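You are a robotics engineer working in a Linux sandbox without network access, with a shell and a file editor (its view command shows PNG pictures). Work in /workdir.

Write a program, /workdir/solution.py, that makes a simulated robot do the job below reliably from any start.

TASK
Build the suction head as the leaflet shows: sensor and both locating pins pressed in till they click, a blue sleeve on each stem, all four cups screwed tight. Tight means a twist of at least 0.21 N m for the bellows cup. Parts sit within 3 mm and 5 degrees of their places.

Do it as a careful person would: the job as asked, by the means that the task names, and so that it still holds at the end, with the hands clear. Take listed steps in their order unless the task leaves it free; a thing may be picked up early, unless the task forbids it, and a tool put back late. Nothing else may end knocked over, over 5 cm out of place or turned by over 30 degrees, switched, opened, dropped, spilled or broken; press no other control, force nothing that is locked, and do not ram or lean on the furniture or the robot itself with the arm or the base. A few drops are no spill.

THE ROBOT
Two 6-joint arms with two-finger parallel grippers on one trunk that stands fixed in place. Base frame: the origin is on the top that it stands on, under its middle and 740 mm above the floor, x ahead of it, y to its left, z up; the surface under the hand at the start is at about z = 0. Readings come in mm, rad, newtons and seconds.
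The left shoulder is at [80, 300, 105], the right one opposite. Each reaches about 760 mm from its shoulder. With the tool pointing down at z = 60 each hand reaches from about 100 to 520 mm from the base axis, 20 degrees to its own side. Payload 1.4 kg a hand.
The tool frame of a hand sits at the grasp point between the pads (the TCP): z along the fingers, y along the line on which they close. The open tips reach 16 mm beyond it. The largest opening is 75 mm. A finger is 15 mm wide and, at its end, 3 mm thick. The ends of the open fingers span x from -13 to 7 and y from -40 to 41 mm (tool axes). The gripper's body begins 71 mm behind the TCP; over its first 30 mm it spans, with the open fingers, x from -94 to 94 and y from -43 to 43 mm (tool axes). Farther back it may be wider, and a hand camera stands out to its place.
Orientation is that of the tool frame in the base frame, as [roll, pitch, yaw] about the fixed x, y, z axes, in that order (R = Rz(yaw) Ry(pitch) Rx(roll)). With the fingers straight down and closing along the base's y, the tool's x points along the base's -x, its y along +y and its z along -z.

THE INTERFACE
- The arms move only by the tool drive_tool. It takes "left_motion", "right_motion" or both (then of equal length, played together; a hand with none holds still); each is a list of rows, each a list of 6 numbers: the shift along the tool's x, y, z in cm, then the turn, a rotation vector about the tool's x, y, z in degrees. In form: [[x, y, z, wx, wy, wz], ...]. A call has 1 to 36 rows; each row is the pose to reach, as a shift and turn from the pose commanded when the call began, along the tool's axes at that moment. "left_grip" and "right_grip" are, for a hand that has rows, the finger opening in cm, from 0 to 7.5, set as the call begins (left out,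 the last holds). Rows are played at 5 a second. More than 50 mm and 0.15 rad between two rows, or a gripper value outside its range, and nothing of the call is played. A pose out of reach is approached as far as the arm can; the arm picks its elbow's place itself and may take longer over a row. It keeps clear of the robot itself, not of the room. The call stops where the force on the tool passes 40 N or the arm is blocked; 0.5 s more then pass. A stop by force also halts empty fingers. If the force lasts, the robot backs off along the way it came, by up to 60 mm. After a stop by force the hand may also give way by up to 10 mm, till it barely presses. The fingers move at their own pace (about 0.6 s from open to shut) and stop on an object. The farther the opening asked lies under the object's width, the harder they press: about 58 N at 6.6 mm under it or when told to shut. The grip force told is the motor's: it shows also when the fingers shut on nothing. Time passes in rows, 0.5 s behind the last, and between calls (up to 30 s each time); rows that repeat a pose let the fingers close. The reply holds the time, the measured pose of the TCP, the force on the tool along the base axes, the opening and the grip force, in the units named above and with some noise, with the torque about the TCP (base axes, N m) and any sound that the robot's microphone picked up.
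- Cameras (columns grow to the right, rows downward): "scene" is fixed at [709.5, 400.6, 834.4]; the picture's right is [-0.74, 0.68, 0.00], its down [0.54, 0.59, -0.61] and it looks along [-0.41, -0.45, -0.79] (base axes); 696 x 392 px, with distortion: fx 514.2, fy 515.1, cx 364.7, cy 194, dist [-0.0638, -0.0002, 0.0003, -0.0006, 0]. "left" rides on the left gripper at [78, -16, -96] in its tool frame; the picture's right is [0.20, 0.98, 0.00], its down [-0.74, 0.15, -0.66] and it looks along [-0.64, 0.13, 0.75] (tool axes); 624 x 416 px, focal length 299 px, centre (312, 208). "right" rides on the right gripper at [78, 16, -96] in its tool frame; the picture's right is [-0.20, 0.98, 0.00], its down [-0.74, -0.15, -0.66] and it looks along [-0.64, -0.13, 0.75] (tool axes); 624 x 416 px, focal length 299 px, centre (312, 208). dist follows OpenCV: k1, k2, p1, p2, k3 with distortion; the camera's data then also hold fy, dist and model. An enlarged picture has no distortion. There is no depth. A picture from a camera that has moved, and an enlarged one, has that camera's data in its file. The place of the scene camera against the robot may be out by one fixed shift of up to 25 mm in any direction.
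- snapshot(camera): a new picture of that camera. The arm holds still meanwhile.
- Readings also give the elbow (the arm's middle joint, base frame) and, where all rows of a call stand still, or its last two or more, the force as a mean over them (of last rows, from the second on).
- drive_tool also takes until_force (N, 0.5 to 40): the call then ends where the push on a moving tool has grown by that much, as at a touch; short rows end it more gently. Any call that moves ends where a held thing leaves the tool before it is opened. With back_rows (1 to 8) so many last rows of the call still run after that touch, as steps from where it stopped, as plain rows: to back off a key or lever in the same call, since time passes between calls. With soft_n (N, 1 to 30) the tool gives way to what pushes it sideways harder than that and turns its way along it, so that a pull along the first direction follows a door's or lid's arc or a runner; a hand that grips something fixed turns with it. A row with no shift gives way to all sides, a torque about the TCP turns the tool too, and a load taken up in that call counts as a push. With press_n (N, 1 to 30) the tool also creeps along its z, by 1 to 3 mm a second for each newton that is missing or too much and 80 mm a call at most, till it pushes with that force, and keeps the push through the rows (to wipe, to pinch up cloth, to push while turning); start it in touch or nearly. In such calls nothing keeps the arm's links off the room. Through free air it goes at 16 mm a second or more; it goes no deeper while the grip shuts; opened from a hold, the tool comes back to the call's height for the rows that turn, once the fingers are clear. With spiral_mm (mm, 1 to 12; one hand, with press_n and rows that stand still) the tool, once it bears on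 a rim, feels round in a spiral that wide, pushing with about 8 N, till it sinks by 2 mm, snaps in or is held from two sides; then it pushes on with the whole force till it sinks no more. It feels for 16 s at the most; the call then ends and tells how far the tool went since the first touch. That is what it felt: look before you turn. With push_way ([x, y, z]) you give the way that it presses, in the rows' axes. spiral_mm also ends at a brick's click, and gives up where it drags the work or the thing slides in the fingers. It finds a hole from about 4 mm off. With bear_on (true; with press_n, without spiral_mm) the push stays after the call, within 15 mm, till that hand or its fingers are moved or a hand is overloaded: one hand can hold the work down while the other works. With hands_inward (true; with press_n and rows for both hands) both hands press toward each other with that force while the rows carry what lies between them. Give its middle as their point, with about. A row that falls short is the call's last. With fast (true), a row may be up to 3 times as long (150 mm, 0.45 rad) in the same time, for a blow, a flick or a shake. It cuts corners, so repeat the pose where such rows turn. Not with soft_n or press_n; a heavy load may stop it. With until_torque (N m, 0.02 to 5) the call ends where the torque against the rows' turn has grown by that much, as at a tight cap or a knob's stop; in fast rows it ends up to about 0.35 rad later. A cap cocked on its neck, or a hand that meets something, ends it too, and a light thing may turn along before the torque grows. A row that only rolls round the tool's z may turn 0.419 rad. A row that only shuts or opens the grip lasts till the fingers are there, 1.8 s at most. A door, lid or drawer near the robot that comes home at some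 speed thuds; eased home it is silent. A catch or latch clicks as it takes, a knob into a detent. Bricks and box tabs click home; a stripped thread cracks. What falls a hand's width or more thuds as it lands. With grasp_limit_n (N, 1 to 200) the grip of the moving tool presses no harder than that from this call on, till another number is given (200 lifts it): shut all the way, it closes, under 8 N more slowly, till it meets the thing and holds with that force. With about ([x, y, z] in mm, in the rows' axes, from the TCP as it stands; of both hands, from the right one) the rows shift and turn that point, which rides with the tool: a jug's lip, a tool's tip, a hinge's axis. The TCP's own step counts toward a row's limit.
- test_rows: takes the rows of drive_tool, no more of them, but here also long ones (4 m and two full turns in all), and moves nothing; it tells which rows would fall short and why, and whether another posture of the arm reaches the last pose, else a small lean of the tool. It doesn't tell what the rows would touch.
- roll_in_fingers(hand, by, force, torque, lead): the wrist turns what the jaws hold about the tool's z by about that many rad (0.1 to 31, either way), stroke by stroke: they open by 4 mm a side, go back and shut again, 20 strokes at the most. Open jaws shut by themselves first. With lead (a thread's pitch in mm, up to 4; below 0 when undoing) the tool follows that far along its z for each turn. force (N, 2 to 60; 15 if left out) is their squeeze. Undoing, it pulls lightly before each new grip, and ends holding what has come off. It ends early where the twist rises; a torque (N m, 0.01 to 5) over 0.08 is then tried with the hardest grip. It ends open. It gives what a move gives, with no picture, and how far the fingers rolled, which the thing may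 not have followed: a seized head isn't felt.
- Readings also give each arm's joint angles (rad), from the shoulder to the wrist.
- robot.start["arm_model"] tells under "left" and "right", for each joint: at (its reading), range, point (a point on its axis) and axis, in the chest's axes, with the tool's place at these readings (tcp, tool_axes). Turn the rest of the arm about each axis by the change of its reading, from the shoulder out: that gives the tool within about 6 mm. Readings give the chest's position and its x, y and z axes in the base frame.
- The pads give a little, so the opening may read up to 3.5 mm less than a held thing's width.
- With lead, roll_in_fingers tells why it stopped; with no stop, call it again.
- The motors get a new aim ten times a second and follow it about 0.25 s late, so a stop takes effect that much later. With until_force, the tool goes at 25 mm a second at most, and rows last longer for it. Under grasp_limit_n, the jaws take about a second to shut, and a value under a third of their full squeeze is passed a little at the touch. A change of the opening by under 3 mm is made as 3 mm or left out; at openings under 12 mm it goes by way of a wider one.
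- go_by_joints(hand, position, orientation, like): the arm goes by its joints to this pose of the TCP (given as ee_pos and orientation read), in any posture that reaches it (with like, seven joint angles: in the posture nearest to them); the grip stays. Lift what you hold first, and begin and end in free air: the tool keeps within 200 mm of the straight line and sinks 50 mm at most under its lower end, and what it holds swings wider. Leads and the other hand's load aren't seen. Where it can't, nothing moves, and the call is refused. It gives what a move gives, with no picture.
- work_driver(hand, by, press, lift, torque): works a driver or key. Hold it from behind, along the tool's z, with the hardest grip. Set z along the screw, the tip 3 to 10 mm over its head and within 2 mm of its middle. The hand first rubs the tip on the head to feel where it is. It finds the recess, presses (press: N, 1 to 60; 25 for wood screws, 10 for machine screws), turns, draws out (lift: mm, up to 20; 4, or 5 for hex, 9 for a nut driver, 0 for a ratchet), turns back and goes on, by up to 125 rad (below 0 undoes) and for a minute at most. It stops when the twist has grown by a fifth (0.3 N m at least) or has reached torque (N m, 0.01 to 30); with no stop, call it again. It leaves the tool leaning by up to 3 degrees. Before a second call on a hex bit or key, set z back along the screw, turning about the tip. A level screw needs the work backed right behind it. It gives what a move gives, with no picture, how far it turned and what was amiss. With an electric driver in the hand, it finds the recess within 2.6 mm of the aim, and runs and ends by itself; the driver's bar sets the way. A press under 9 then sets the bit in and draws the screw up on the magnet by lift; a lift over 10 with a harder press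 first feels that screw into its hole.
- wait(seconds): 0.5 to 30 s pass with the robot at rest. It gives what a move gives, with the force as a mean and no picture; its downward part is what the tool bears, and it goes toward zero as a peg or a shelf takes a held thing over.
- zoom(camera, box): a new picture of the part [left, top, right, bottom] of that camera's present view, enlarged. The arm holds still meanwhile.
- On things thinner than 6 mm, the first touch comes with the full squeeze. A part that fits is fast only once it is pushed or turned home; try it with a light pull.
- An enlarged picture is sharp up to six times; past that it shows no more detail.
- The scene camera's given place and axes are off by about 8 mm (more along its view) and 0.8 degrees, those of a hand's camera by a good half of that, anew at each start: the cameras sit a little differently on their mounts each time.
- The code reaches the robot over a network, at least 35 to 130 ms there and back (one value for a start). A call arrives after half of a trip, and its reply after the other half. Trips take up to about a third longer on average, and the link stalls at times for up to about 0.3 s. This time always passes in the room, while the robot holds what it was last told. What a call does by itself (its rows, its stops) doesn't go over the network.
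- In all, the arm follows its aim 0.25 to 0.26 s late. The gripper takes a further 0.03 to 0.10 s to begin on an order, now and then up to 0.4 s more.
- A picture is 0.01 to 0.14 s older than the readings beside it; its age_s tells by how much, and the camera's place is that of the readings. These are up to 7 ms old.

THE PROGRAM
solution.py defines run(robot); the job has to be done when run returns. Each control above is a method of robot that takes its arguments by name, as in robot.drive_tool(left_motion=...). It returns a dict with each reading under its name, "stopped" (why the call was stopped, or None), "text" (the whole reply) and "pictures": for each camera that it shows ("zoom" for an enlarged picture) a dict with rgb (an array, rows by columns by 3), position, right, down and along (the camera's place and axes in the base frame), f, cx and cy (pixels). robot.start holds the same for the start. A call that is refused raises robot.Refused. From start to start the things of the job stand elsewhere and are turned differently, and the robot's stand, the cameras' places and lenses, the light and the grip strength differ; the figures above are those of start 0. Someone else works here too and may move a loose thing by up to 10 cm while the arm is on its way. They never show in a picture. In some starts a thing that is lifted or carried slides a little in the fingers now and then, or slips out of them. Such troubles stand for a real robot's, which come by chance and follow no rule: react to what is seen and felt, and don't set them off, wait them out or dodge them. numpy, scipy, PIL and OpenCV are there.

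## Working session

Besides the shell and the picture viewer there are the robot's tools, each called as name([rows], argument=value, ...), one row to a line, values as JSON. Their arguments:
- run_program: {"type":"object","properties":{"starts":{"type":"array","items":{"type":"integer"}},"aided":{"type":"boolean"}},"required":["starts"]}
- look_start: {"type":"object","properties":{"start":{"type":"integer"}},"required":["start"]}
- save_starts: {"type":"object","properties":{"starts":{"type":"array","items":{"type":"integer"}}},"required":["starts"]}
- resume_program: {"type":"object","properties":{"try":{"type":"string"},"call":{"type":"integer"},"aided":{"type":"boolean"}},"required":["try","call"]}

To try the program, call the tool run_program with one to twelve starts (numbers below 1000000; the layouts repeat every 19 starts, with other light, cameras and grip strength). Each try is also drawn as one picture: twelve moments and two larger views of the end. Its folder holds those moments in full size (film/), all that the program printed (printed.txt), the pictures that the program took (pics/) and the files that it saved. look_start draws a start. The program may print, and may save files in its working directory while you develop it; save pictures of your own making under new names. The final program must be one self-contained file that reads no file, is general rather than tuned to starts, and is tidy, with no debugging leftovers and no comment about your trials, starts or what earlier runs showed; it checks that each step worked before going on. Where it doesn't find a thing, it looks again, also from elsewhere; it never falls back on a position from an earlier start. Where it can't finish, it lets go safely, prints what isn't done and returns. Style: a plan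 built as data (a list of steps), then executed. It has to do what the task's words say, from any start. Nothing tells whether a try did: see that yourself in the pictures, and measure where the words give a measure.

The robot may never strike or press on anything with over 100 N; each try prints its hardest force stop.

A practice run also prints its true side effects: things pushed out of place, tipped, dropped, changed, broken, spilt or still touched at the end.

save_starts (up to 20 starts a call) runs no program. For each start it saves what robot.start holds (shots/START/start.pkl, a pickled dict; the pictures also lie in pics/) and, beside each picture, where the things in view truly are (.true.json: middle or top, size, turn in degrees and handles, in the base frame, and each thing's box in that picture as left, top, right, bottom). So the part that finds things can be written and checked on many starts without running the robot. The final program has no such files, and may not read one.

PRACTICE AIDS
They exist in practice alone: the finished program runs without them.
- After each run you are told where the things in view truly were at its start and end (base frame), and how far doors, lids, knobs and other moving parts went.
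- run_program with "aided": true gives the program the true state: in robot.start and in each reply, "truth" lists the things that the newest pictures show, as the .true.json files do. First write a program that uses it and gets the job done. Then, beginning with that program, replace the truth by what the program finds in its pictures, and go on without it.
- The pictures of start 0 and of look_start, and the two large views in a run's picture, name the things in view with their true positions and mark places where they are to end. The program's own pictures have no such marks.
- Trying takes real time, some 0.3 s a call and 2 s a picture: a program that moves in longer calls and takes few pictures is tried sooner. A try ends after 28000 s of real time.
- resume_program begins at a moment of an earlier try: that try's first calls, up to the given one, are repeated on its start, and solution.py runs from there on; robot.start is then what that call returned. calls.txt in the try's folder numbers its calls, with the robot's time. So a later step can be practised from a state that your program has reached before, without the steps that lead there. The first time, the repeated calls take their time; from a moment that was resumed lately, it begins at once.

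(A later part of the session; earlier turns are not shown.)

```bash
cd /workdir && cat src/g_arm.py
```

```text
# ---------------------------------------------------------------- one arm

FRICTION = np.array([3.0, 10.5, 9.5, 6.0, 5.0, 6.5]) / 1000
STIFFNESS = np.array([80.0, 80.0, 80.0, 10.0, 10.0, 10.0])
OPEN = 75.0
# What calibration finds: the joints' offsets, the tool's residual pose, and how the whole arm is
# shifted and turned about the place that its TCP has in the reference posture.
REFERENCE = np.array([0, 0.44, 1.35, 1.35, 0, 0])
FAULTS_EXPECTED = np.array([[0, 0.019, 0, 0, 0, 0], [0, 0, -3, 0, -0.007, 0], [0, 0, 1, -0.002, -0.02, 0]])
FAULTS_SPREAD = np.array([[0.007, 0.008, 0.01, 0.045, 0.04, 0.04], [0.6, 0.6, 1.2, 0.004, 0.004, 0.004],
                          [1.5, 1.5, 1.5, 0.005, 0.006, 0.006]])


def frames_for(hand, faults):
    """The poses that go before and behind the arm's ideal one to give the tool's true pose."""
    end = small_pose(faults[1])
    ideal, faulty = tool_of(hand, REFERENCE), tool_of(hand, REFERENCE + faults[0]) @ end
    return pose(ideal[:3, 3]) @ small_pose(faults[2]) @ pose(-faulty[:3, 3]), end


def way_up(height, aside):
    """A shift to this height, which goes all the way aside in its first 12 mm."""
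    return UP * height + np.multiply(aside, min(height / 12, 1))


class Arm:
    """An arm with soft joints. Its postures and poses are true ones: readings plus calibration."""

    def __init__(self, robot, hand):
        self.robot, self.hand = robot, hand
        self.forget_calibration()
        self.heard = ""
        self.take_readings(robot.start)
        self.aim, self.opening = self.read, OPEN
        self.told_mount = inverse(tool_of(hand, self.read)) @ View(robot.start["pictures"][hand]).told
        self.mount, self.mount_fits = self.told_mount, []
        self.held = self.grip = self.taken_with = None

    def forget_calibration(self):
        self.faults, self.sightings = FAULTS_EXPECTED, []
        self.stand, self.end = frames_for(self.hand, self.faults)

    def take_readings(self, reply):
        axes = Rotation.from_euler("xyz", reply[self.hand + "_orientation"]).as_matrix()
        self.read = posture_of(self.hand, pose(reply[self.hand + "_ee_pos"], axes))
        self.width = reply[self.hand + "_width"]
        self.force = np.array(reply[self.hand + "_contact_force"])
        self.torque = np.array(reply[self.hand + "_wrist_torque"])
        self.heard += reply["text"].partition("heard")[2].split("\n")[0]

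    @property
    def posture(self):
        return self.read + self.faults[0]

    @property
    def tool(self):
        return self.tool_in(self.posture)

    def tool_in(self, posture):
        return self.stand @ tool_of(self.hand, posture) @ self.end

    def posture_for(self, tool, tipping=0.0):
        """The posture for the tool's pose, tipped outward by up to so much if need be; or None."""
        axis = unit(np.cross(tool[:3, 3] - BASES[self.hand], UP))
        for angle in np.arange(0, tipping + 1e-6, 2 * DEG):
            tipped = pose(tool[:3, 3], cv2.Rodrigues(axis * angle)[0] @ tool[:3, :3])
            posture = posture_of(self.hand, inverse(self.stand) @ tipped @ inverse(self.end))
            if posture is not None and leeway(posture - self.faults[0]) > 0.03:
                return posture
        return None

    def reach(self, tool):
        """The posture for a pose that has to be reached."""
        posture = self.posture_for(tool)
        if posture is None:
            raise Setback("a pose is out of reach")
        return posture

    def column(self, tool, heights, straight=0.0, aside=(0, 0, 0)):
        """Postures with the tool raised by these heights, unturned up to straight; or None."""
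        postures = []
        for height in heights:
            tipping = 0.5 * DEG * max(height - straight, 0)
            postures.append(self.posture_for(shifted(tool, way_up(height, aside)), tipping))
            if postures[-1] is None:
                return None
        return postures

    def carried(self, opening, kind=None, grip=None):
        """Balls that fill the hand and what it holds."""
        balls = hand_balls(self.hand, opening)
        if kind is not None:
            radius = kind.shape.radius
            axis = np.linspace(0.7 * radius, kind.shape.height - 0.7 * radius, 4)[:, None] * UP
            balls = np.vstack([balls, np.c_[apply(grip, axis), np.full(4, radius)]])
        return np.c_[apply(self.end, balls[:, :3]), balls[:, 3]]

    def fill(self, postures, carried):
        """Centres and radii of the balls that fill the arm in each posture."""
        centres, radii = arm_balls(self.hand, postures, carried)
        return apply(self.stand, centres), radii

    def balls(self, posture=None):
        """Balls that fill the whole arm in a posture, or as it stands."""
        centres, radii = self.fill(self.posture if posture is None else posture, self.carried(self.width))
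        return np.vstack([np.c_[centres[0], radii], [(*BASES[self.hand][:2], 30, 50)]])

    # -- moving

    def rows_to(self, aims):
        back = inverse(tool_of(self.hand, self.aim))
        return [(six_of(back @ tool_of(self.hand, aim)) / np.repeat([10, DEG], 3)).round(4).tolist() for aim in aims]

    def is_let_through(self, path):
        """Whether the robot, which keeps clear of its own body, would let the arm follow the postures."""
        lead_in = np.linspace(self.posture, path[0], 9)[1:]
        text = self.robot.test_rows(**{self.hand + "_motion": self.rows_to([*lead_in, *path] - self.faults[0])})["text"]
        short = re.findall(r"\d+", text.partition("fall short:")[2].partition("(")[0])
        return all(int(row) <= len(lead_in) for row in short)

    def drive(self, aims, opening=None, **options):
        """Commands the joints through these readings, one row each."""
        while len(aims):
            rows = list(itertools.takewhile(lambda row: norm(row[3:]) < 160, self.rows_to(aims[:36])))
            order = {self.hand + "_motion": rows}
            if opening is not None:
                self.opening, order[self.hand + "_grip"], opening = opening, float(opening) / 10, None
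            reply = self.robot.drive_tool(**order, **options)
            self.take_readings(reply)
            self.aim, aims = aims[len(rows) - 1], aims[len(rows):]
            if reply["stopped"]:
                self.aim = self.read + self.lead_for((0, 0, 0), -self.force, -self.torque)
                raise Stop(f"the {self.hand} arm stopped: {reply['stopped']}")

    def follow(self, path, step=24.0, opening=None, push=None, **options):
        """Leads the joints along the postures, each ahead by its friction.

        A push is a further lead of the joints, built up on the way; with one, the hand may be held back.
        """
        start = before = turning = self.posture
        slack = np.clip(self.aim - self.read, -FRICTION, FRICTION)
        lead, aims, way = self.aim - self.read - slack, [], np.sign(slack)
        for goal in path:
            count = int(max(travel(before, goal) / step, np.abs(goal - before).sum() / 0.13)) + 1
            for posture in np.linspace(before, goal, count + 1)[1:]:
                moving = np.abs(posture - before) > 2e-5
                turning = np.where(moving & (np.sign(posture - before) != way), before, turning)
                way = np.where(moving, np.sign(posture - before), way)
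                slack = np.clip(slack + 60 * (posture - before), -FRICTION, FRICTION)
                aims.append(posture - self.faults[0] + slack)
                before = posture
        aims = np.array(aims) + np.linspace(lead, np.zeros(6) if push is None else push, len(aims) + 1)[1:]
        aims = np.clip(aims, LOWEST + [0, 0, -0.05, 0.004, 0.004, 0.004], HIGHEST - 0.004)
        self.drive(self.in_rows(aims) + [aims[-1]], opening, **options)
        if push is None and norm(self.force) > 12 and norm((self.tool - self.tool_in(path[-1]))[:3, 3]) > 8:
            raise Stop(f"something holds the {self.hand} hand back")
        if push is None:
            sliding = ((self.posture - turning) * way > 1e-3) & ((self.posture != start) | (turning != start))
            self.aim = self.read + np.where(sliding, way * FRICTION, np.clip(self.aim - self.read, -FRICTION, FRICTION))

    def in_rows(self, aims, step=45.0):
        """The aims, with more between them where one row would be too long."""
        rows = [self.aim]
        for aim in aims:
            change = six_of(inverse(tool_of(self.hand, rows[-1])) @ tool_of(self.hand, aim))
            count = int(max(norm(change[:3]) / step, norm(change[3:]) / 0.14)) + 1
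            rows += list(np.linspace(rows[-1], aim, count + 1)[1:])
        return rows[1:]

    def relax(self):
        """Stops bearing on anything."""
        self.follow([self.posture])

    def set_fingers(self, opening):
        self.drive([self.aim] * 3, opening)
        if opening:
            self.aim = self.read + np.clip(self.aim - self.read, -FRICTION, FRICTION)

    @property
    def is_empty(self):
        return self.opening > 0 or self.width < 5

    def holds(self, kind):
        """Whether the fingers are shut on something as wide as a part of this kind."""
        return self.opening == 0 and abs(self.width + 1.4 - kind.width) < 2.2

    def lead_for(self, point, force=(0, 0, 0), torque=(0, 0, 0)):
        """How far the joints have to be led to bear on a point of the tool with a force and a torque."""
        tool = self.tool

        def motion(posture):
            moved = self.tool_in(posture)
            return np.r_[apply(moved, point) / 1000, six_of(moved @ inverse(tool))[3:]]

        return np.r_[force, torque] @ jacobian(motion, self.posture)[1] / STIFFNESS

    def ease_onto(self, tool):
        """Comes down to the pose so that every joint arrives as it moves when the tool goes on down."""
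        ends = self.column(tool, (0, 6))
        if ends is None:
            raise Setback("a pose is out of reach")
        goal, way = ends[0], ends[0] - ends[1]
        lead_in = np.where(way >= 0, 1, -1) * np.maximum(np.abs(way), 2.5 / LEVERS)
        self.follow([goal - lead_in, goal - 0.5 * lead_in], step=5)
        self.follow([goal], step=3)

    # -- looking

    def look(self, box=None):
        """The hand camera's picture, or an enlargement of a box of it."""
        view = View(picture_from(self.robot, self.hand, box))
        if box is None and len(self.mount_fits) < 3 and self.width > OPEN - 1:
            self.find_mount(view)
        view.camera = self.tool @ self.mount
        for hull in Fingers(self.width).hulls():
            view.block(apply(self.tool, hull), view.f / 150)
        return view

    def find_mount(self, view):
        """Finds how the camera sits on the hand from where it shows the open fingers."""
        fit = find_edges([view], Fingers(OPEN), lambda x: inverse(self.told_mount @ small_pose(x)), np.zeros(6),
                         np.array([3, 3, 5, 0.006, 0.006, 0.006]), grid((9, 1), (9, 1), (12, 4), 0, 0, 0))
        if fit.share > 0.7:
            self.mount_fits.append(fit.x)
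            self.mount = self.told_mount @ small_pose(np.median(self.mount_fits, 0))

    def calibrate(self, plate, spread):
        """Fits the arm's faults and the plate's place to all sightings of the plate; returns that place."""
        def misfit(x):
            stand, end = frames_for(self.hand, x[:18].reshape(3, 6))
            cameras = stand @ links(self.hand, reads + x[:6])[-1] @ end @ self.mount
            errors = inverse(plate @ flat_pose(*x[18:])) @ cameras @ seen
            gaps = np.c_[errors[:, :3, 3] / 0.6, Rotation.from_matrix(errors[:, :3, :3]).as_rotvec() / 0.004]
            return np.r_[(gaps * trust).ravel(),
                         (x - np.r_[FAULTS_EXPECTED.ravel(), 0, 0, 0]) / np.r_[FAULTS_SPREAD.ravel(), spread]]

        reads, seen = (np.array(column) for column in zip(*self.sightings))
        x, trust = np.r_[self.faults.ravel(), 0, 0, 0], np.ones((len(reads), 1))
        for _ in range(6):
            gaps, slope = jacobian(misfit, x, 1e-6)
            x = x - np.linalg.lstsq(slope, gaps, rcond=None)[0]
            left = misfit(x)[:-len(x)].reshape(-1, 6) / trust
            trust = (1 + np.mean(left ** 2, 1, keepdims=True) / 4) ** -0.4
        self.faults = x[:18].reshape(3, 6)
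        self.stand, self.end = frames_for(self.hand, self.faults)
        DUMP['sightings', self.hand] = (list(self.sightings), self.mount, plate @ flat_pose(*x[18:]))  #DEV
        return plate @ flat_pose(*x[18:])
```

```bash
cd /workdir && cat src/h_work.py
```

```text
# ---------------------------------------------------------------- the robot at the bench

FLOOR = 62.0
HOVER = 3.0
PLAY = 9.0
REGRIP_COST = 20.0
LEANS = np.array([0, 10, 20, 28, 36, 43, 48, -14, -26]) * DEG
GRIP_POINT = np.array([1.0, 0, 11.0])


def grip_for(kind, lean):
    """The pose in the tool's frame of a standing part that is taken with this lean."""
    axes = hand_axes(0, lean)
    return inverse(pose(UP * (kind.hold + 4 * abs(np.sin(lean))) - axes @ GRIP_POINT, axes))


def perch(swing, roll=0.0, tuck=0.0):
    """A high, drawn-in posture from which the hand camera overlooks the bench."""
    return np.array([swing, -0.1 - tuck, 1.75 + tuck, 1.3, 0, roll])


def is_in_sight(arm, posture, point, obstacles):
    eye = (arm.tool_in(posture) @ arm.mount)[:3, 3]
    return obstacles.distance(np.linspace(point, eye, 20)[1:], 20.0).min() > 0


class Cell:
    """Both arms and the bench: getting about, looking round and measuring."""

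    def __init__(self, robot):
        self.robot, self.bench = robot, Bench()
        self.arms = [Arm(robot, hand) for hand in BASES]
        self.homes = {arm: perch(arm.read[0], arm.read[5]) for arm in self.arms}
        self.scene_fault = np.eye(4)
        self.busy = None

    # -- getting about

    def obstacles(self, arm, without=None):
        found = self.bench.obstacles(without)
        for other in self.arms:
            if other is not arm:
                balls = other.balls(self.homes[other] if other is self.busy else None)
                found.balls = np.vstack([found.balls, balls[balls[:, 3] > 9]])
        return found

    def load(self, arm):
        return arm.carried(max(arm.width, arm.opening), arm.held and arm.held.kind, arm.grip)

    def rise(self, arm, height=None):
        """Lifts the hand by the height, or until it and what it holds are over the things on the table."""
        if height is None:
            balls = self.load(arm)
            height = FLOOR + 12 - (apply(arm.tool @ inverse(arm.end), balls[:, :3])[:, 2] - balls[:, 3]).min()
        heights = np.linspace(0, height, 2 + int(abs(height) / 8))[1:]
        while height > 1 and len(heights):
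            path = arm.column(arm.tool, heights, straight=-8)
            if path is not None:
                return arm.follow(path, step=12)
            heights = heights[:-1]

    def go(self, arm, goal, opening=None):
        """Moves through free air."""
        if self.busy not in (None, arm):
            idle, self.busy = self.busy, None
            self.go(idle, self.homes[idle])
        self.busy = arm
        self.rise(arm)
        obstacles, balls = self.obstacles(arm), self.load(arm)
        if opening is not None and opening > arm.width:
            balls = np.vstack([balls, arm.carried(opening)])
        for wanted in (22, 10):
            way = find_way(lambda q: obstacles.clearance(arm, q, balls, FLOOR), arm.posture, goal, wanted)
            if way is not None:
                arm.follow(way[1:], opening=opening)
                break
        if way is None or norm((arm.tool - arm.tool_in(goal))[:3, 3]) > 25:
            raise Setback(f"the {arm.hand} arm finds no free way")

    def find_home(self, arm):
        """A perch near the arm's present posture that keeps well off everything."""
        postures = np.array([perch(arm.read[0] + swing, arm.read[5], tuck)
                             for swing in np.linspace(-0.6, 0.6, 9) for tuck in (0, 0.12, 0.24)])
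        postures = postures[np.abs(postures[:, 0]) < 1.7]
        gaps = self.obstacles(arm).clearance(arm, postures, self.load(arm), FLOOR)
        return postures[np.argmax(np.minimum(gaps, 40) - 0.06 * travel(postures, arm.posture))]

    def perches(self, arm):
        ahead = bearing(self.bench.plate[:3, 3] - BASES[arm.hand])
        postures = [perch(np.clip(ahead + k * 0.62, -1.7, 1.7)) for k in (-2, -1, 0, 1, 2)]
        gaps = self.obstacles(arm).clearance(arm, np.array(postures), self.load(arm), FLOOR)
        return [posture for posture, gap in zip(postures, gaps) if gap > 25] or [self.homes[arm]]

    # -- looking round

    def block_robot(self, view, arms, grow):
        view.block_balls(MAST, grow - 10)
        for arm in self.arms:
            view.block(patch(38 + grow, 102 + grow, 0, 70) + BASES[arm.hand] * (1, 1, 0))
        for arm in arms:
            view.block_balls(arm.balls(), grow)

    def scene_view(self, box=None):
        view = View(picture_from(self.robot, "scene", box))
        view.camera = view.told @ self.scene_fault
        self.block_robot(view, self.arms, 5)
        return view

    def hand_view(self, arm, box=None):
        view = arm.look(box)
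        self.block_robot(view, [other for other in self.arms if other is not arm], 8)
        return view

    def hand_views(self, arm, points, margin=12):
        """The hand camera's whole picture, and an enlargement of the part that shows the points."""
        whole = self.hand_view(arm)
        return [whole, self.hand_view(arm, whole.box_round(points, margin))]

    def survey_from_above(self):
        view = self.scene_view()
        self.find_fallen(view, self.scene_view, 7.0)
        self.bench.survey(view, 7.0, wide=True)

    def survey_by_hand(self, arm, view):
        if arm.held:
            view.block(apply(arm.tool @ arm.grip, arm.held.kind.shape.hull() * 1.2))
        self.find_fallen(view, lambda box: self.hand_view(arm, box), 4.0)
        self.bench.survey(view, 5.0)

    def find_fallen(self, view, enlarge, doubt):
        """Has a closer look at whatever in the view may be a part that has fallen."""
        bench, blocked = self.bench, view.blocked.copy()
        for spot in bench.unknown_things(view)[:4] if bench.fallen else ():
            close = enlarge(view.box_round(spot + Slab(50, 50, -30, []).hull()))
            for kind in bench.fallen:
                part = bench.recognised(close, kind, spot, doubt)
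                if part is not None:
                    bench.fallen.remove(kind)
                    bench.parts.append(part)
                    break
            if not bench.fallen:
                break
        view.blocked = blocked

    def search(self, wanted):
        """Looks over the bench from more and more places until wanted() gives something; returns that, or None."""
        for arm in sorted(self.arms, key=lambda a: (not a.sightings, a is not self.busy)):
            with suppress(Setback):
                self.calibrate(arm)
                for posture in self.perches(arm) + self.plate_postures(arm, 3):
                    with suppress(Setback):
                        self.go(arm, posture, OPEN)
                    self.survey_from_above()
                    self.survey_by_hand(arm, self.hand_view(arm))
                    found = wanted()
                    if found:
                        return found
        return None

    def look_for_fallen(self, kind):
        self.bench.fallen.append(kind)
        self.search(lambda: kind not in self.bench.fallen)

    def get_ready(self):
        """Finds the plate, calibrates the arm nearer to it and the scene camera, and surveys the bench."""
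        bench = self.bench
        for arm in self.arms * 2:
            view = self.scene_view()
            if bench.find_plate(view, Colours(view)):
                break
            arm.follow([self.homes[arm]])
        else:
            raise Setback("the plate and the leaflet are not to be seen")
        main, other = sorted(self.arms, key=lambda arm: norm(bench.plate[:3, 3] - BASES[arm.hand]))
        guess, filled = bench.plate, np.vstack([arm.balls() for arm in self.arms])
        bench.set_walls(filled)
        self.homes = {arm: self.find_home(arm) for arm in self.arms}
        if norm((other.tool - guess)[:2, 3]) < 250:
            self.go(other, self.homes[other])
        self.calibrate(main)
        bench.leaflet, bench.doubt = shifted(bench.leaflet, (bench.plate - guess)[:3, 3]), 8.0
        bench.set_walls(filled)
        self.homes[other] = self.find_home(other)
        self.go(other, self.homes[other])
        bench.doubt = 0.0
        with suppress(Setback):
            self.step_aside(main)
        self.calibrate_scene_camera(guess)
        self.survey_from_above()

    def step_aside(self, arm):
        """Perches the arm where it hides least of the plate and its surroundings from the scene camera."""
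        def hidden(posture):
            view = View(self.robot.start["pictures"]["scene"])
            view.block_balls(arm.balls(posture), 10)
            return sum(view.read(view.blocked, apply(self.bench.plate, points)).mean()
                       for points in (patch(100, 65, 0, 20), patch(350, 180, -40, 35)))

        self.go(arm, min(self.perches(arm), key=hidden))

    def calibrate_scene_camera(self, guess):
        """Finds the scene camera's true pose from the plate, which it had shown at the guess."""
        plate, whole = self.bench.plate, self.scene_view()
        close = self.scene_view(whole.box_round(apply(guess, PLATE.hull()), 8))
        x = np.r_[(plate - guess)[:3, 3] @ whole.told[:3, :3], 0, 0, 0]
        self.scene_fault, spread = small_pose(x), np.array([14, 14, 14, 0.008, 0.008, 0.008])

        def place_of(y):
            return inverse(whole.told @ small_pose(y)) @ plate

        x = fit_edges([whole], PLATE, place_of, x, np.zeros(6), spread, (3, 3, 2)).x
        fit = fit_edges([close], PLATE, place_of, x, np.zeros(6), spread, (6, 4, 3, 2))
        log('scene', fit.x[:3], fit.x[3:] / DEG, fit.share)  #DEV
        if fit.share > 0.4:
            self.scene_fault = small_pose(fit.x)

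    # -- measuring

    def viewpoints(self, arm, point, count, part=None):
        """Postures that show the point, or the part there, and differ from each other as much as they can."""
        obstacles, postures, chosen = self.obstacles(arm, part), [], []
        ahead = bearing(point - BASES[arm.hand])
        for heading, lean, back, height in itertools.product(
                ahead + np.arange(-90, 91, 30) * DEG, (0, 0.2, 0.4), (30, 90, 150, 220), (128, 163)):
            position = point * (1, 1, 0) - turn("z", heading)[:, 0] * back + UP * height
            tool = pose(position, hand_axes(heading, lean))
            seen, posture = unit(apply(inverse(tool @ arm.mount), point)), arm.posture_for(tool)
            if posture is not None and leeway(posture) > 0.1 and abs(seen[0]) < 0.3 and -0.42 < seen[1] < -0.08:
                if part is None or is_in_sight(arm, posture, point, obstacles):
                    postures.append(posture)
        if postures:
            gaps = obstacles.clearance(arm, np.array(postures), arm.carried(OPEN), FLOOR)
            postures = np.array(postures)[gaps >= min(15, np.median(gaps))]
            away = -travel(postures, np.median(postures, 0))
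            for _ in range(count):
                chosen.append(postures[away.argmax()])
                away = np.min([travel(postures, posture) for posture in chosen], 0)
        return chosen

    def plate_postures(self, arm, count):
        return self.viewpoints(arm, self.bench.plate[:3, 3], count)

    def look_closer(self, part):
        """Measures a part from wherever a hand camera can see it."""
        for arm in sorted(self.arms, key=lambda a: not a.sightings):
            for posture in self.viewpoints(arm, part.middle, 2, part):
                with suppress(Setback):
                    self.calibrate(arm)
                    self.go(arm, posture, OPEN)
                    if part not in self.bench.parts or self.sight_part(arm, part):
                        return

    def calibrate(self, arm):
        """Shows the plate to the hand camera from several postures, unless that has been done."""
        for posture in self.plate_postures(arm, 12) if len(arm.sightings) < 3 else ():
            with suppress(Setback):
                self.go(arm, posture, OPEN)
                view = self.hand_view(arm)
                if arm.mount_fits:
                    self.sight_plate(arm, [view])
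            if len(arm.sightings) >= 5:
                return
        if len(arm.sightings) < 3:
            raise Setback(f"the {arm.hand} hand's camera does not make out the plate")

    def fit_plate(self, arm, views):
        """The plate's pose in the camera's frame, or None. If it is not where expected, it is sought farther."""
        def place_of(x):
            return expected @ small_pose(x)

        def tried(x, spread, least):
            nearby = grid((6, 1), (6, 1), (3, 3), 0, 0, 0)
            fit = find_edges(views[:1], shape, place_of, x, spread, nearby, (5, 4, 3, 2), keep=2)
            fit = fit_edges(views, shape, place_of, fit.x, np.zeros(6), spread, (2, 1.5))
            log('  plate', fit.x[:3], fit.x[3:] / DEG, fit.share, fit.count, show=(views, shape, fit))  #DEV
            return fit if fit.share > least and fit.count > 60 else None

        expected = inverse(views[0].camera) @ self.bench.plate
        screens = [(arm.held.kind.shape, inverse(self.bench.plate) @ arm.tool @ arm.grip)] if arm.held else []
        shape = Group([(PLATE, np.eye(4))] + self.bench.fixtures(), screens)
        narrow, wide = np.array([3, 3, 2, 0.01, 0.01, 0.01]), np.array([20, 20, 12, 0.05, 0.05, 0.06])
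        fit = tried(np.zeros(6), *((narrow, 0.5) if len(arm.sightings) >= 3 else (wide, 0.72)))
        if fit is None:
            rough = find_edges([views[0].coarse(views[0].orange(), 3)], PLATE, place_of, np.zeros(6), wide,
                               grid((45, 3), (45, 3), (14, 7), 0, 0, (0.12, 0.04)), (5, 4, 3, 2))
            fit = tried(rough.x, wide, 0.72)
        return fit and fit.place

    def sight_plate(self, arm, views):
        """The plate's pose as these views show it, or None. It also goes into the arm's calibration."""
        place = self.fit_plate(arm, views)
        if place is None:
            return None
        if not arm.held or len(arm.sightings) < 14:
            arm.sightings.append((arm.read, place))
            alone = not any(other.sightings for other in self.arms if other is not arm)
            found = arm.calibrate(self.bench.plate, (30, 30, 0.1) if alone else (1, 1, 0.004))
            self.bench.plate = found if alone else self.bench.plate
            for view in views:
                view.camera = arm.tool @ arm.mount
        return views[0].camera @ place

    def sight_holder(self, views, reach):
        """Measures where the holder stands; tells whether it was made out."""
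        bench, camera = self.bench, views[0].camera
        expected = inverse(camera) @ shifted(bench.holder, UP * (HOLDER_TOP - bench.holder[2, 3]))
        stock = [part for part in bench.parts if part.slot is not None]
        group = Group([(HOLDER, np.eye(4))] + [(part.kind.shape, pose((part.slot, 0, -HOLDER_DEPTH))) for part in stock],
                      bench.screens(bench.holder, stock))
        fit = find_edges(views[:1], group, lambda x: expected @ flat_pose(x[0], x[1], x[3], x[2]), np.zeros(4),
                         np.array([reach, reach, 1.2, 0.08]), grid((reach, 1), (reach, 1), (3, 3), (0.004 * reach, 0.02)),
                         shows=lambda points: apply(camera, points)[:, 2] > 0)
        log('  holder', fit.x, fit.share, fit.count, show=(views, group, fit))  #DEV
        bench.holder_missed = fit.share <= 0.4
        if fit.share > 0.4:
            bench.set_holder(camera @ fit.place, 2.0)
        return fit.share > 0.4

    def sight_part(self, arm, part):
        """Measures where a loose part rests; tells whether it was made out."""
        def place_of(x):
            return inverse(views[0].camera) @ part.kind.resting(spot + x[:3], part.heading + x[3], part.tip)

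        views, reach = self.hand_views(arm, part.hull(), 12 + 2 * part.doubt), 4 + 2.5 * part.doubt
        made_out = part.slot is None or self.sight_holder(views, reach)
        if made_out:
            shape = Group([(part.kind.shape, np.eye(4))], self.bench.screens(part.place, [part]))
            if part.slot is None:
                spot, low = np.r_[part.spot[:2], PLATE_TOP * (part.spot[2] > 30)], -9
                trials = grid((reach, 0.6), (reach, 0.6), (2, 2), (0.1 * part.lying, 0.05))
            else:
                spot, low, reach, trials = part.spot, HOLDER_TOP - 2, 1.0, grid(0, 0, 0, 0)
            fit = find_edges(views, shape, place_of, np.zeros(4), np.array([reach, reach, 0.6, 0.1 * part.lying + 1e-4]),
                             trials, shows=lambda points: apply(views[0].camera, points)[:, 2] > low)
            log('  part', part.kind.name, part.spot, part.tip, fit.x, fit.share, fit.count, show=(views, shape, fit))  #DEV
            made_out = fit.share > 0.48 and fit.count > 30
        if made_out:
            part.spot, part.heading, part.doubt = spot + fit.x[:3], part.heading + fit.x[3], 1.0
            self.bench.block_parts(views[0], [part])
        self.survey_by_hand(arm, views[0])
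        return made_out

    def sight_grip(self, arm, views):
        """Measures how the part sits in the fingers; tells whether it was made out or is merely hidden."""
        def shows(points):
            x, y, z = apply(arm.mount, points).T
            return (np.abs(y) < arm.width / 2 - 1.5) | (z > Fingers.TIP + 2) | (z < -8)

        def place_of(x):
            return inverse(arm.mount) @ arm.taken_with @ hold @ small_pose(np.r_[x, 0]) @ inverse(hold)

        hold = pose(UP * arm.held.kind.hold)
        shape = Group([(arm.held.kind.shape, np.eye(4))], self.bench.screens(arm.tool @ arm.grip, ()))
        hidden = [view.blocked for view in views]
        for view in views:
            view.blocked = np.zeros_like(view.blocked)
        firm = np.array([0.6, 0.25, 0.6, 0.003, 0.015])
        fit = find_edges(views[::-1], shape, place_of, np.zeros(5), firm, grid((2, 0.5), 0, (2, 0.5), 0, 0),
                         shows=shows, keep=2)
        slid = find_edges(views[::-1], shape, place_of, np.zeros(5), np.array([5, 0.3, 8, 0.005, 0.08]),
                          grid((8, 0.7), 0, (16, 0.7), 0, (0.2, 0.04)), shows=shows, keep=4)
        for view, blocked in zip(views, hidden):
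            view.blocked = blocked
        log('  grip', fit.x[:3], fit.x[3:] / DEG, fit.share, fit.count, '|', slid.x[:3], slid.x[3:] / DEG, slid.share, show=(views, shape, fit))  #DEV
        if fit.shown < 50:
            return True
        if slid.share > max(fit.share + 0.08 * (norm(fit.x / firm) < 3), 0.5):
            log('! slid', slid.x[:3], slid.x[3:] / DEG, fit.share, slid.share, show=(views, shape, slid))  #DEV
            fit, arm.taken_with = slid, arm.mount @ slid.place
        if fit.share > 0.45:
            arm.grip = arm.mount @ fit.place
        return fit.share > 0.45
```

```bash
cd /workdir && cat src/i_job.py
```

```text
# ---------------------------------------------------------------- taking parts and setting them down

@dataclass
class Grasp:
    """A way to hold a part where it rests: its pose in the tool's frame, and how it is turned on the bench.

    With a slant, the hand comes in from so far ahead and draws the part out that way.
    """
    arm: Arm
    part: Part
    grip: np.ndarray
    heading: float
    tip: float
    slant: float = 0.0
    opening: float = 0.0
    cost: float = 0.0

    def place(self):
        heading = self.part.heading + np.pi * (self.tip < 0) if self.part.lying else self.heading
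        return self.part.kind.resting(self.part.spot, heading, self.tip)

    def aside(self):
        return self.slant * turn("z", self.heading)[:, 0]

    def tool(self, height=0.0):
        """The tool's pose at a height on its way to the part."""
        return shifted(self.place() @ inverse(self.grip), way_up(height, self.aside()))

    def clear(self):
        """How far the hand has to rise for its fingertips to be over the part."""
        return self.part.top + 6 - apply(self.tool(), (0, 0, Fingers.TIP))[2]

    def path(self):
        """Postures from the grasp up to the one over it from which the part is measured; or None."""
        clear = self.clear()
        over = max(FLOOR + 14 + Fingers.TIP - self.tool()[2, 3], clear + 3)
        return self.arm.column(self.tool(), (0, clear / 2, clear, (clear + over) / 2, over), clear - 2, self.aside())

    def lifts_freely(self, obstacles):
        """Whether the part gets no nearer to anything on its way up than it is where it rests."""
        shape = self.part.kind.shape
        axis = apply(self.place(), np.linspace(0.6 * shape.radius, shape.height - 0.6 * shape.radius, 3)[:, None] * UP)
        ways = np.array([way_up(height, self.aside()) for height in range(0, 72, 4)])
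        gaps = obstacles.distance(axis + ways[:, None], 40.0).min(1) - shape.radius
        return gaps.min() > min(gaps[0] - 0.5, 2)


def lean_of(grip):
    return np.arctan2(grip[2, 0], -grip[2, 2])


def strain(gap, posture):
    """How awkward a posture is that keeps this gap."""
    return 12 / max(gap, 0.5) + 10 * max(0.15 - leeway(posture), 0) + 0.15 * abs(posture[5])


def headings_at(arm, position, step):
    """Headings of the hand at a position, in the order in which a screw is turned in."""
    return bearing(position - BASES[arm.hand]) - np.arange(-132, 133, step) * DEG


def attitudes(arm, part, step):
    """The headings from which a part may be taken, each with the angle by which it is tipped that way."""
    if part.lying:
        return [(part.heading, np.pi / 2), (part.heading + np.pi, -np.pi / 2)]
    return [(heading, part.tip) for heading in headings_at(arm, part.spot, step)]


def rated(grasp, obstacles):
    """The grasp with the opening that suits it and its cost, or None if there is no room for it."""
    arm, part, path = grasp.arm, grasp.part, grasp.path()
    for play in (14, 8) if path is not None else ():
        gap = obstacles.clearance(arm, np.array(path), arm.carried(part.kind.width + play)).min()
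        if gap > 1.5 and grasp.lifts_freely(obstacles):
            blind = [not is_in_sight(arm, posture, part.middle, obstacles) for posture in (path[2], path[-1])]
            grasp.cost = strain(gap, path[0]) + 6 / play + 4 * blind[0] + 12 * blind[1] + 0.07 * abs(grasp.slant)
            grasp.opening = part.kind.width + play
            return grasp
    return None


class Handling(Cell):
    """Choosing parts, taking them and setting them down."""

    def seat_path(self, arm, step, grip, heading):
        """Postures with a part held thus at home, over its seat, and well clear of it; or None."""
        kind = step.kind
        tool = pose(apply(self.bench.plate, (*step.seat, kind.home)), turn("z", heading)) @ inverse(grip)
        rise = kind.mouth - kind.home + HOVER + 6
        return arm.column(tool, (0, rise, rise + 22), straight=rise)

    def seat_strains(self, arm, step, grip, headings):
        """How awkward it is at each heading to fit a part held thus; infinite where it can't be done."""
        kind, obstacles = step.kind, self.obstacles(arm, step.seat)
        foot = apply(self.bench.plate, (*step.seat, kind.mouth + HOVER + 3))
        balls, strains = arm.carried(kind.width + PLAY), []
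        for heading in headings:
            path = self.seat_path(arm, step, grip, heading)
            gap = -1 if path is None else obstacles.clearance(arm, np.array(path), balls[balls[:, 3] > 2.5]).min()
            blind = gap > 3 and not is_in_sight(arm, path[1], foot, obstacles)
            strains.append(strain(gap, path[1]) + 2 * blind if gap > 3 else np.inf)
        return np.array(strains)

    def best_heading(self, arm, step, grip, least_steps=0):
        """The cost of fitting a part held thus, the heading to do it at, and how far the hand can turn from it."""
        headings = headings_at(arm, apply(self.bench.plate, (*step.seat, 0)), 8)
        strains = self.seat_strains(arm, step, grip, headings)
        if step.kind is not CUPS:
            return strains.min(), headings[strains.argmin()], 0.0
        spans = [(first, last) for first, last in itertools.product(range(len(headings)), repeat=2)
                 if least_steps <= last - first <= 18]
        costs = [strains[first:last + 1].max() + 30 / max(last - first, 3) for first, last in spans]
        first, last = spans[int(np.argmin(costs))]
        return min(costs), headings[first], headings[first] - headings[last]

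    def fitting_costs(self, step):
        """A function that gives the cost of fitting the step's part with an arm and a lean."""
        @functools.lru_cache(None)
        def cost(arm, lean):
            fitting = self.best_heading(arm, step, grip_for(step.kind, lean))[0]
            return min(fitting, REGRIP_COST) + 10 * abs(wrapped(lean)) + 4 * (not arm.sightings)

        return cost

    def choices(self, parts, arms, fitting, thorough=False):
        """Grasps on the parts, the best first; they may call for setting the part down.

        A thorough choice has more headings and slanted ways, and leaves out no costly ones.
        """
        options = []
        for arm, part in itertools.product(arms, parts):
            if norm((part.spot - BASES[arm.hand])[:2]) > 720 or arm in part.barred:
                continue
            obstacles = self.obstacles(arm, part)
            slants = (0, 18, -18, 36, -36) if thorough and part.slot is None else (0,)
            for lean, (heading, tip) in itertools.product(LEANS, attitudes(arm, part, 6 if thorough else 12)):
                least = fitting(arm, lean + tip) + 3 * part.failures
                if thorough or least < min((option.cost for option in options), default=np.inf):
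                    grip = grip_for(part.kind, lean + tip)
                    for grasp in filter(None, (rated(Grasp(arm, part, grip, heading, tip, s), obstacles) for s in slants)):
                        grasp.cost += least
                        options.append(grasp)
                        if grasp.cost < least + 3:
                            break
        return sorted(options, key=lambda grasp: grasp.cost)

    def choose(self, step):
        """The best grasp for the step, or None. A part that lies on the plate comes first."""
        parts, fitting = [part for part in self.bench.parts if part.kind is step.kind], self.fitting_costs(step)
        for group in ([part for part in parts if part.spot[2] > 30], parts):
            options = self.choices(group, self.arms, fitting)
            if not options or options[0].cost > 13:
                options = self.choices(group, self.arms, fitting, thorough=True)
            if options:
                return options[0]
        return None

    def choose_measured(self, step):
        """Like choose, after a closer look at the parts whose places are in doubt."""
        doubtful = [part for part in self.bench.parts if part.kind is step.kind and part.doubt > 2]
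        for part in doubtful:
            self.look_closer(part)
        return self.choose(step) if doubtful else None

    def fetch(self, step):
        """The arm that holds a part for the step in a way that lets it be fitted."""
        for _ in range(4):
            if not (self.busy and self.busy.held):
                self.survey_from_above()
                grasp = self.choose(step) or self.choose_measured(step) or self.search(lambda: self.choose(step))
                if grasp is None:
                    self.bench.forget_doubtful()
                    raise Setback(f"no {step.kind.name} is to be found within reach")
                self.take(self.approach(step, grasp))
            if self.best_heading(self.busy, step, self.busy.grip)[0] < np.inf:
                return self.busy
            self.set_down(self.busy, step)
        raise Setback(f"the {step.kind.name} cannot be held so as to fit it")

    def approach(self, step, grasp):
        """Measures the part from above; returns this grasp, or a better one for the part as it then is known."""
        arm, part, name = grasp.arm, grasp.part, grasp.part.kind.name
        log(name, arm.hand, part.spot.round(), 'lean', round(lean_of(grasp.grip) / DEG), 'tip', round(grasp.tip / DEG), 'slant', grasp.slant, 'heading', round(grasp.heading / DEG), 'cost', grasp.cost)  #DEV
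        part.failures += 1
        self.calibrate(arm)
        self.go(arm, self.free_path(grasp)[-1], grasp.opening)
        if not self.sight_part(arm, part) and not (part in self.bench.parts and self.sight_part(arm, part)):
            self.look_again(arm, part)
            raise Setback(f"the {name} is not as it was")
        if self.is_feasible(grasp):
            return grasp
        for grasp in filter(self.is_feasible, self.choices([part], [arm], self.fitting_costs(step), True)[:150]):
            log('! other grasp', round(lean_of(grasp.grip) / DEG), 'heading', round(grasp.heading / DEG), 'slant', grasp.slant, 'cost', grasp.cost)  #DEV
            self.go(arm, grasp.path()[-1], grasp.opening)
            return grasp
        part.barred += (arm,)
        raise Setback(f"the {arm.hand} hand cannot get at the {name}")

    def look_again(self, arm, part):
        """Finds out whether a part that was not made out rests in another way than was thought."""
        bench = self.bench
        if part.slot is not None and bench.holder_missed:
            self.search(lambda: not bench.holder_missed)
        elif part.slot is None and part in bench.parts:
            bench.parts.remove(part)
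            view = self.hand_views(arm, part.spot + Slab(50, 50, -30, []).hull())[1]
            found = bench.recognised(view, part.kind, np.r_[part.spot[:2], PLATE_TOP * (part.spot[2] > 30)], 3.0)
            if found is not None:
                part.spot, part.heading, part.tip, part.doubt = found.spot, found.heading, found.tip, found.doubt
            if found is not None or part.kind in (SLEEVES, CUPS) and not part.tip:
                bench.parts.append(part)
            else:
                bench.fallen.append(part.kind)

    def is_free(self, grasp):
        arm, path = grasp.arm, grasp.path()
        obstacles = self.obstacles(arm, grasp.part)
        return (path is not None and grasp.lifts_freely(obstacles)
                and obstacles.clearance(arm, np.array(path), arm.carried(grasp.opening)).min() > 0.5)

    def is_feasible(self, grasp):
        """Whether the grasp's path is free, also of the robot's body if the hand is a little off."""
        if not self.is_free(grasp):
            return False
        arm = grasp.arm
        near = [arm.posture_for(shifted(grasp.tool(), 4 * turn("z", k * np.pi / 2)[:, 0] - 3 * UP)) for k in range(4)]
        return arm.is_let_through(grasp.path()[::-1] + [posture for posture in near if posture is not None])

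    def free_path(self, grasp):
        """The grasp's path, if it is still free as the bench is known now."""
        if not self.is_free(grasp):
            raise Setback(f"the way to the {grasp.part.kind.name}'s place is not free")
        return grasp.path()

    def poise(self, grasp):
        """Corrects the hand's place until the open fingers stand just over the part."""
        arm, part = grasp.arm, grasp.part
        arm.follow(self.free_path(grasp)[:1:-1], step=8)
        for attempt in range(5):
            self.free_path(grasp)
            arm.ease_onto(grasp.tool(grasp.clear() - 2))
            if is_in_sight(arm, arm.posture, part.middle, self.obstacles(arm, part)) and not self.sight_part(arm, part):
                raise Setback(f"the {part.kind.name} is no longer under the fingers")
            log('  poised', (arm.tool - grasp.tool(grasp.clear() - 2))[:3, 3])  #DEV
            if norm((grasp.tool(grasp.clear() - 2) - arm.tool)[:2, 3]) < 1.5 + 0.4 * attempt:
                return
        raise Setback(f"the hand does not come to rest over the {part.kind.name}")

    def take(self, grasp):
        """Comes down round the part, grips it and lifts it."""
        arm, part, name = grasp.arm, grasp.part, grasp.part.kind.name
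        self.poise(grasp)
        path = self.free_path(grasp)
        try:
            arm.follow([arm.reach(grasp.tool(height)) for height in np.linspace(grasp.clear() - 6, 0, 7)], step=6)
            log('  down', (arm.tool - grasp.tool())[:3, 3], arm.force)  #DEV
            if 4.5 < (arm.tool - grasp.tool())[2, 3] < 12:
                arm.follow(path[:1], step=3, push=0.5 * (path[0] - arm.posture))
                log('  down', (arm.tool - grasp.tool())[:3, 3], arm.force)  #DEV
            if (arm.tool - grasp.tool())[2, 3] > 6.5:
                raise Setback(f"the fingers do not get down round the {name}")
            arm.set_fingers(0)
            log('  closed', arm.width, arm.force)  #DEV
            if not arm.holds(part.kind):
                arm.set_fingers(grasp.opening)
                raise Setback(f"the fingers did not close on the {name}")
            grip = inverse(arm.tool) @ grasp.place()
            arm.held, arm.grip = part, shifted(grip, (0, -apply(grip, UP * part.kind.hold)[1], 0))
            arm.taken_with = arm.grip
            self.bench.parts.remove(part)
            self.bench.ground.append(part.spot[:2])
        finally:
            if grasp.slant:
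                arm.follow(path[1:-1], step=8)
        self.rise(arm)

    def free_spots(self, arm):
        """Places on the table with room round them, those in easy reach of both this arm and the plate first."""
        bench = self.bench
        fitter = min(BASES.values(), key=lambda base: norm(bench.plate[:3, 3] - base))
        table = cv2.convexHull(np.float32(bench.ground + [bench.plate[:2, 3]] + [p.spot[:2] for p in bench.parts]))
        spots = apply(bench.plate, patch(360, 210, -PLATE_TOP, 40))
        room = self.obstacles(arm).distance(spots + 25 * UP, 110.0)
        inside = np.array([cv2.pointPolygonTest(table, tuple(spot[:2]), True) for spot in spots])
        cost = np.abs(norm(spots - fitter) - 370) + 0.3 * norm(spots - BASES[arm.hand]) - 2 * room
        return [spots[k] for k in cost.argsort() if room[k] > 45 and inside[k] > 0]

    def ways_to_set_down(self, arm):
        """Grasps that set the held part on the table, upright if it can be, the easiest of each spot first.

        A sleeve or a cup may be let go a little tipped; it then falls into place.
        """
        kind, lean, obstacles = arm.held.kind, lean_of(arm.grip), self.obstacles(arm)
        tips = np.array([0, 10, -10, 18, -18, 90, -90, 74, -74] if kind in (SLEEVES, CUPS) else [0, 90, -90]) * DEG
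        spots = self.free_spots(arm)[:24]
        for tip, spot in itertools.product(tips[np.abs(wrapped(lean - tips) - 3 * DEG) < 50 * DEG], spots):
            options = []
            for heading in headings_at(arm, spot, 12):
                part = Part(kind, spot, 4.0, heading + np.pi * (tip < 0), np.pi / 2 * (abs(tip) > 1), None, arm.held.failures - 1)
                options.append(rated(Grasp(arm, part, arm.grip, heading, tip), obstacles))
            yield from sorted(filter(None, options), key=lambda grasp: grasp.cost)[:None if abs(tip) > 1 else 1]

    def set_down(self, arm, step=None):
        """Sets the held part on the table, so that it can be taken with a better grip for the step."""
        def is_gain(grasp):
            again = self.choices([grasp.part], self.arms, fitting)
            return bool(again) and (again[0].cost < REGRIP_COST + 3 * grasp.part.failures
                                    or abs(lean_of(again[0].grip)) < abs(lean_of(arm.grip)) - 20 * DEG)

        fitting = step and self.fitting_costs(step)
        grasp = next((grasp for grasp in self.ways_to_set_down(arm) if step is None or is_gain(grasp)), None)
        if grasp is None:
            raise Setback(f"there is no place to set the {arm.held.kind.name} down")
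        log('! set down', grasp.part.spot, 'heading', round(grasp.heading / DEG), 'tip', round(grasp.tip / DEG))  #DEV
        self.go(arm, grasp.path()[-1])
        views = self.hand_views(arm, apply(arm.tool @ arm.grip, arm.held.kind.shape.hull()))
        self.survey_by_hand(arm, views[0])
        self.sight_grip(arm, views)
        grasp.grip = arm.grip
        self.free_path(grasp)
        arm.ease_onto(grasp.tool(8))
        self.lower(arm, pose(grasp.place()[:3, 3]), 0.5, force=2.5)
        self.let_go(arm, grasp.part.kind)
        self.bench.parts.append(grasp.part)
        self.rise(arm)

    def depth(self, arm, mouth):
        """How far the foot of the held part is under a pose."""
        return -(inverse(mouth) @ arm.tool @ arm.grip)[2, 3]

    def lower(self, arm, mouth, depth, force=0.0, aside=np.zeros(3)):
        """Leads the part's foot so deep under the pose and so far aside, and bears on it with a force."""
        down = -mouth[:3, 2]
        way = down * (depth - self.depth(arm, mouth)) + aside
        path = [arm.reach(shifted(arm.tool, way * share)) for share in np.linspace(0, 1, 2 + int(norm(way) / 6))[1:]]
        arm.follow(path, step=3, push=arm.lead_for(arm.grip[:3, 3], down * force + 1.5 * unit(aside)))
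        log('  lowered', depth, force, (inverse(mouth) @ arm.tool @ arm.grip)[:3, 3], (inverse(mouth) @ arm.tool @ arm.grip)[:2, 2] / DEG, arm.force, arm.heard)  #DEV

    def let_go(self, arm, kind):
        arm.relax()
        arm.set_fingers(kind.width + PLAY)
        arm.held = None
```

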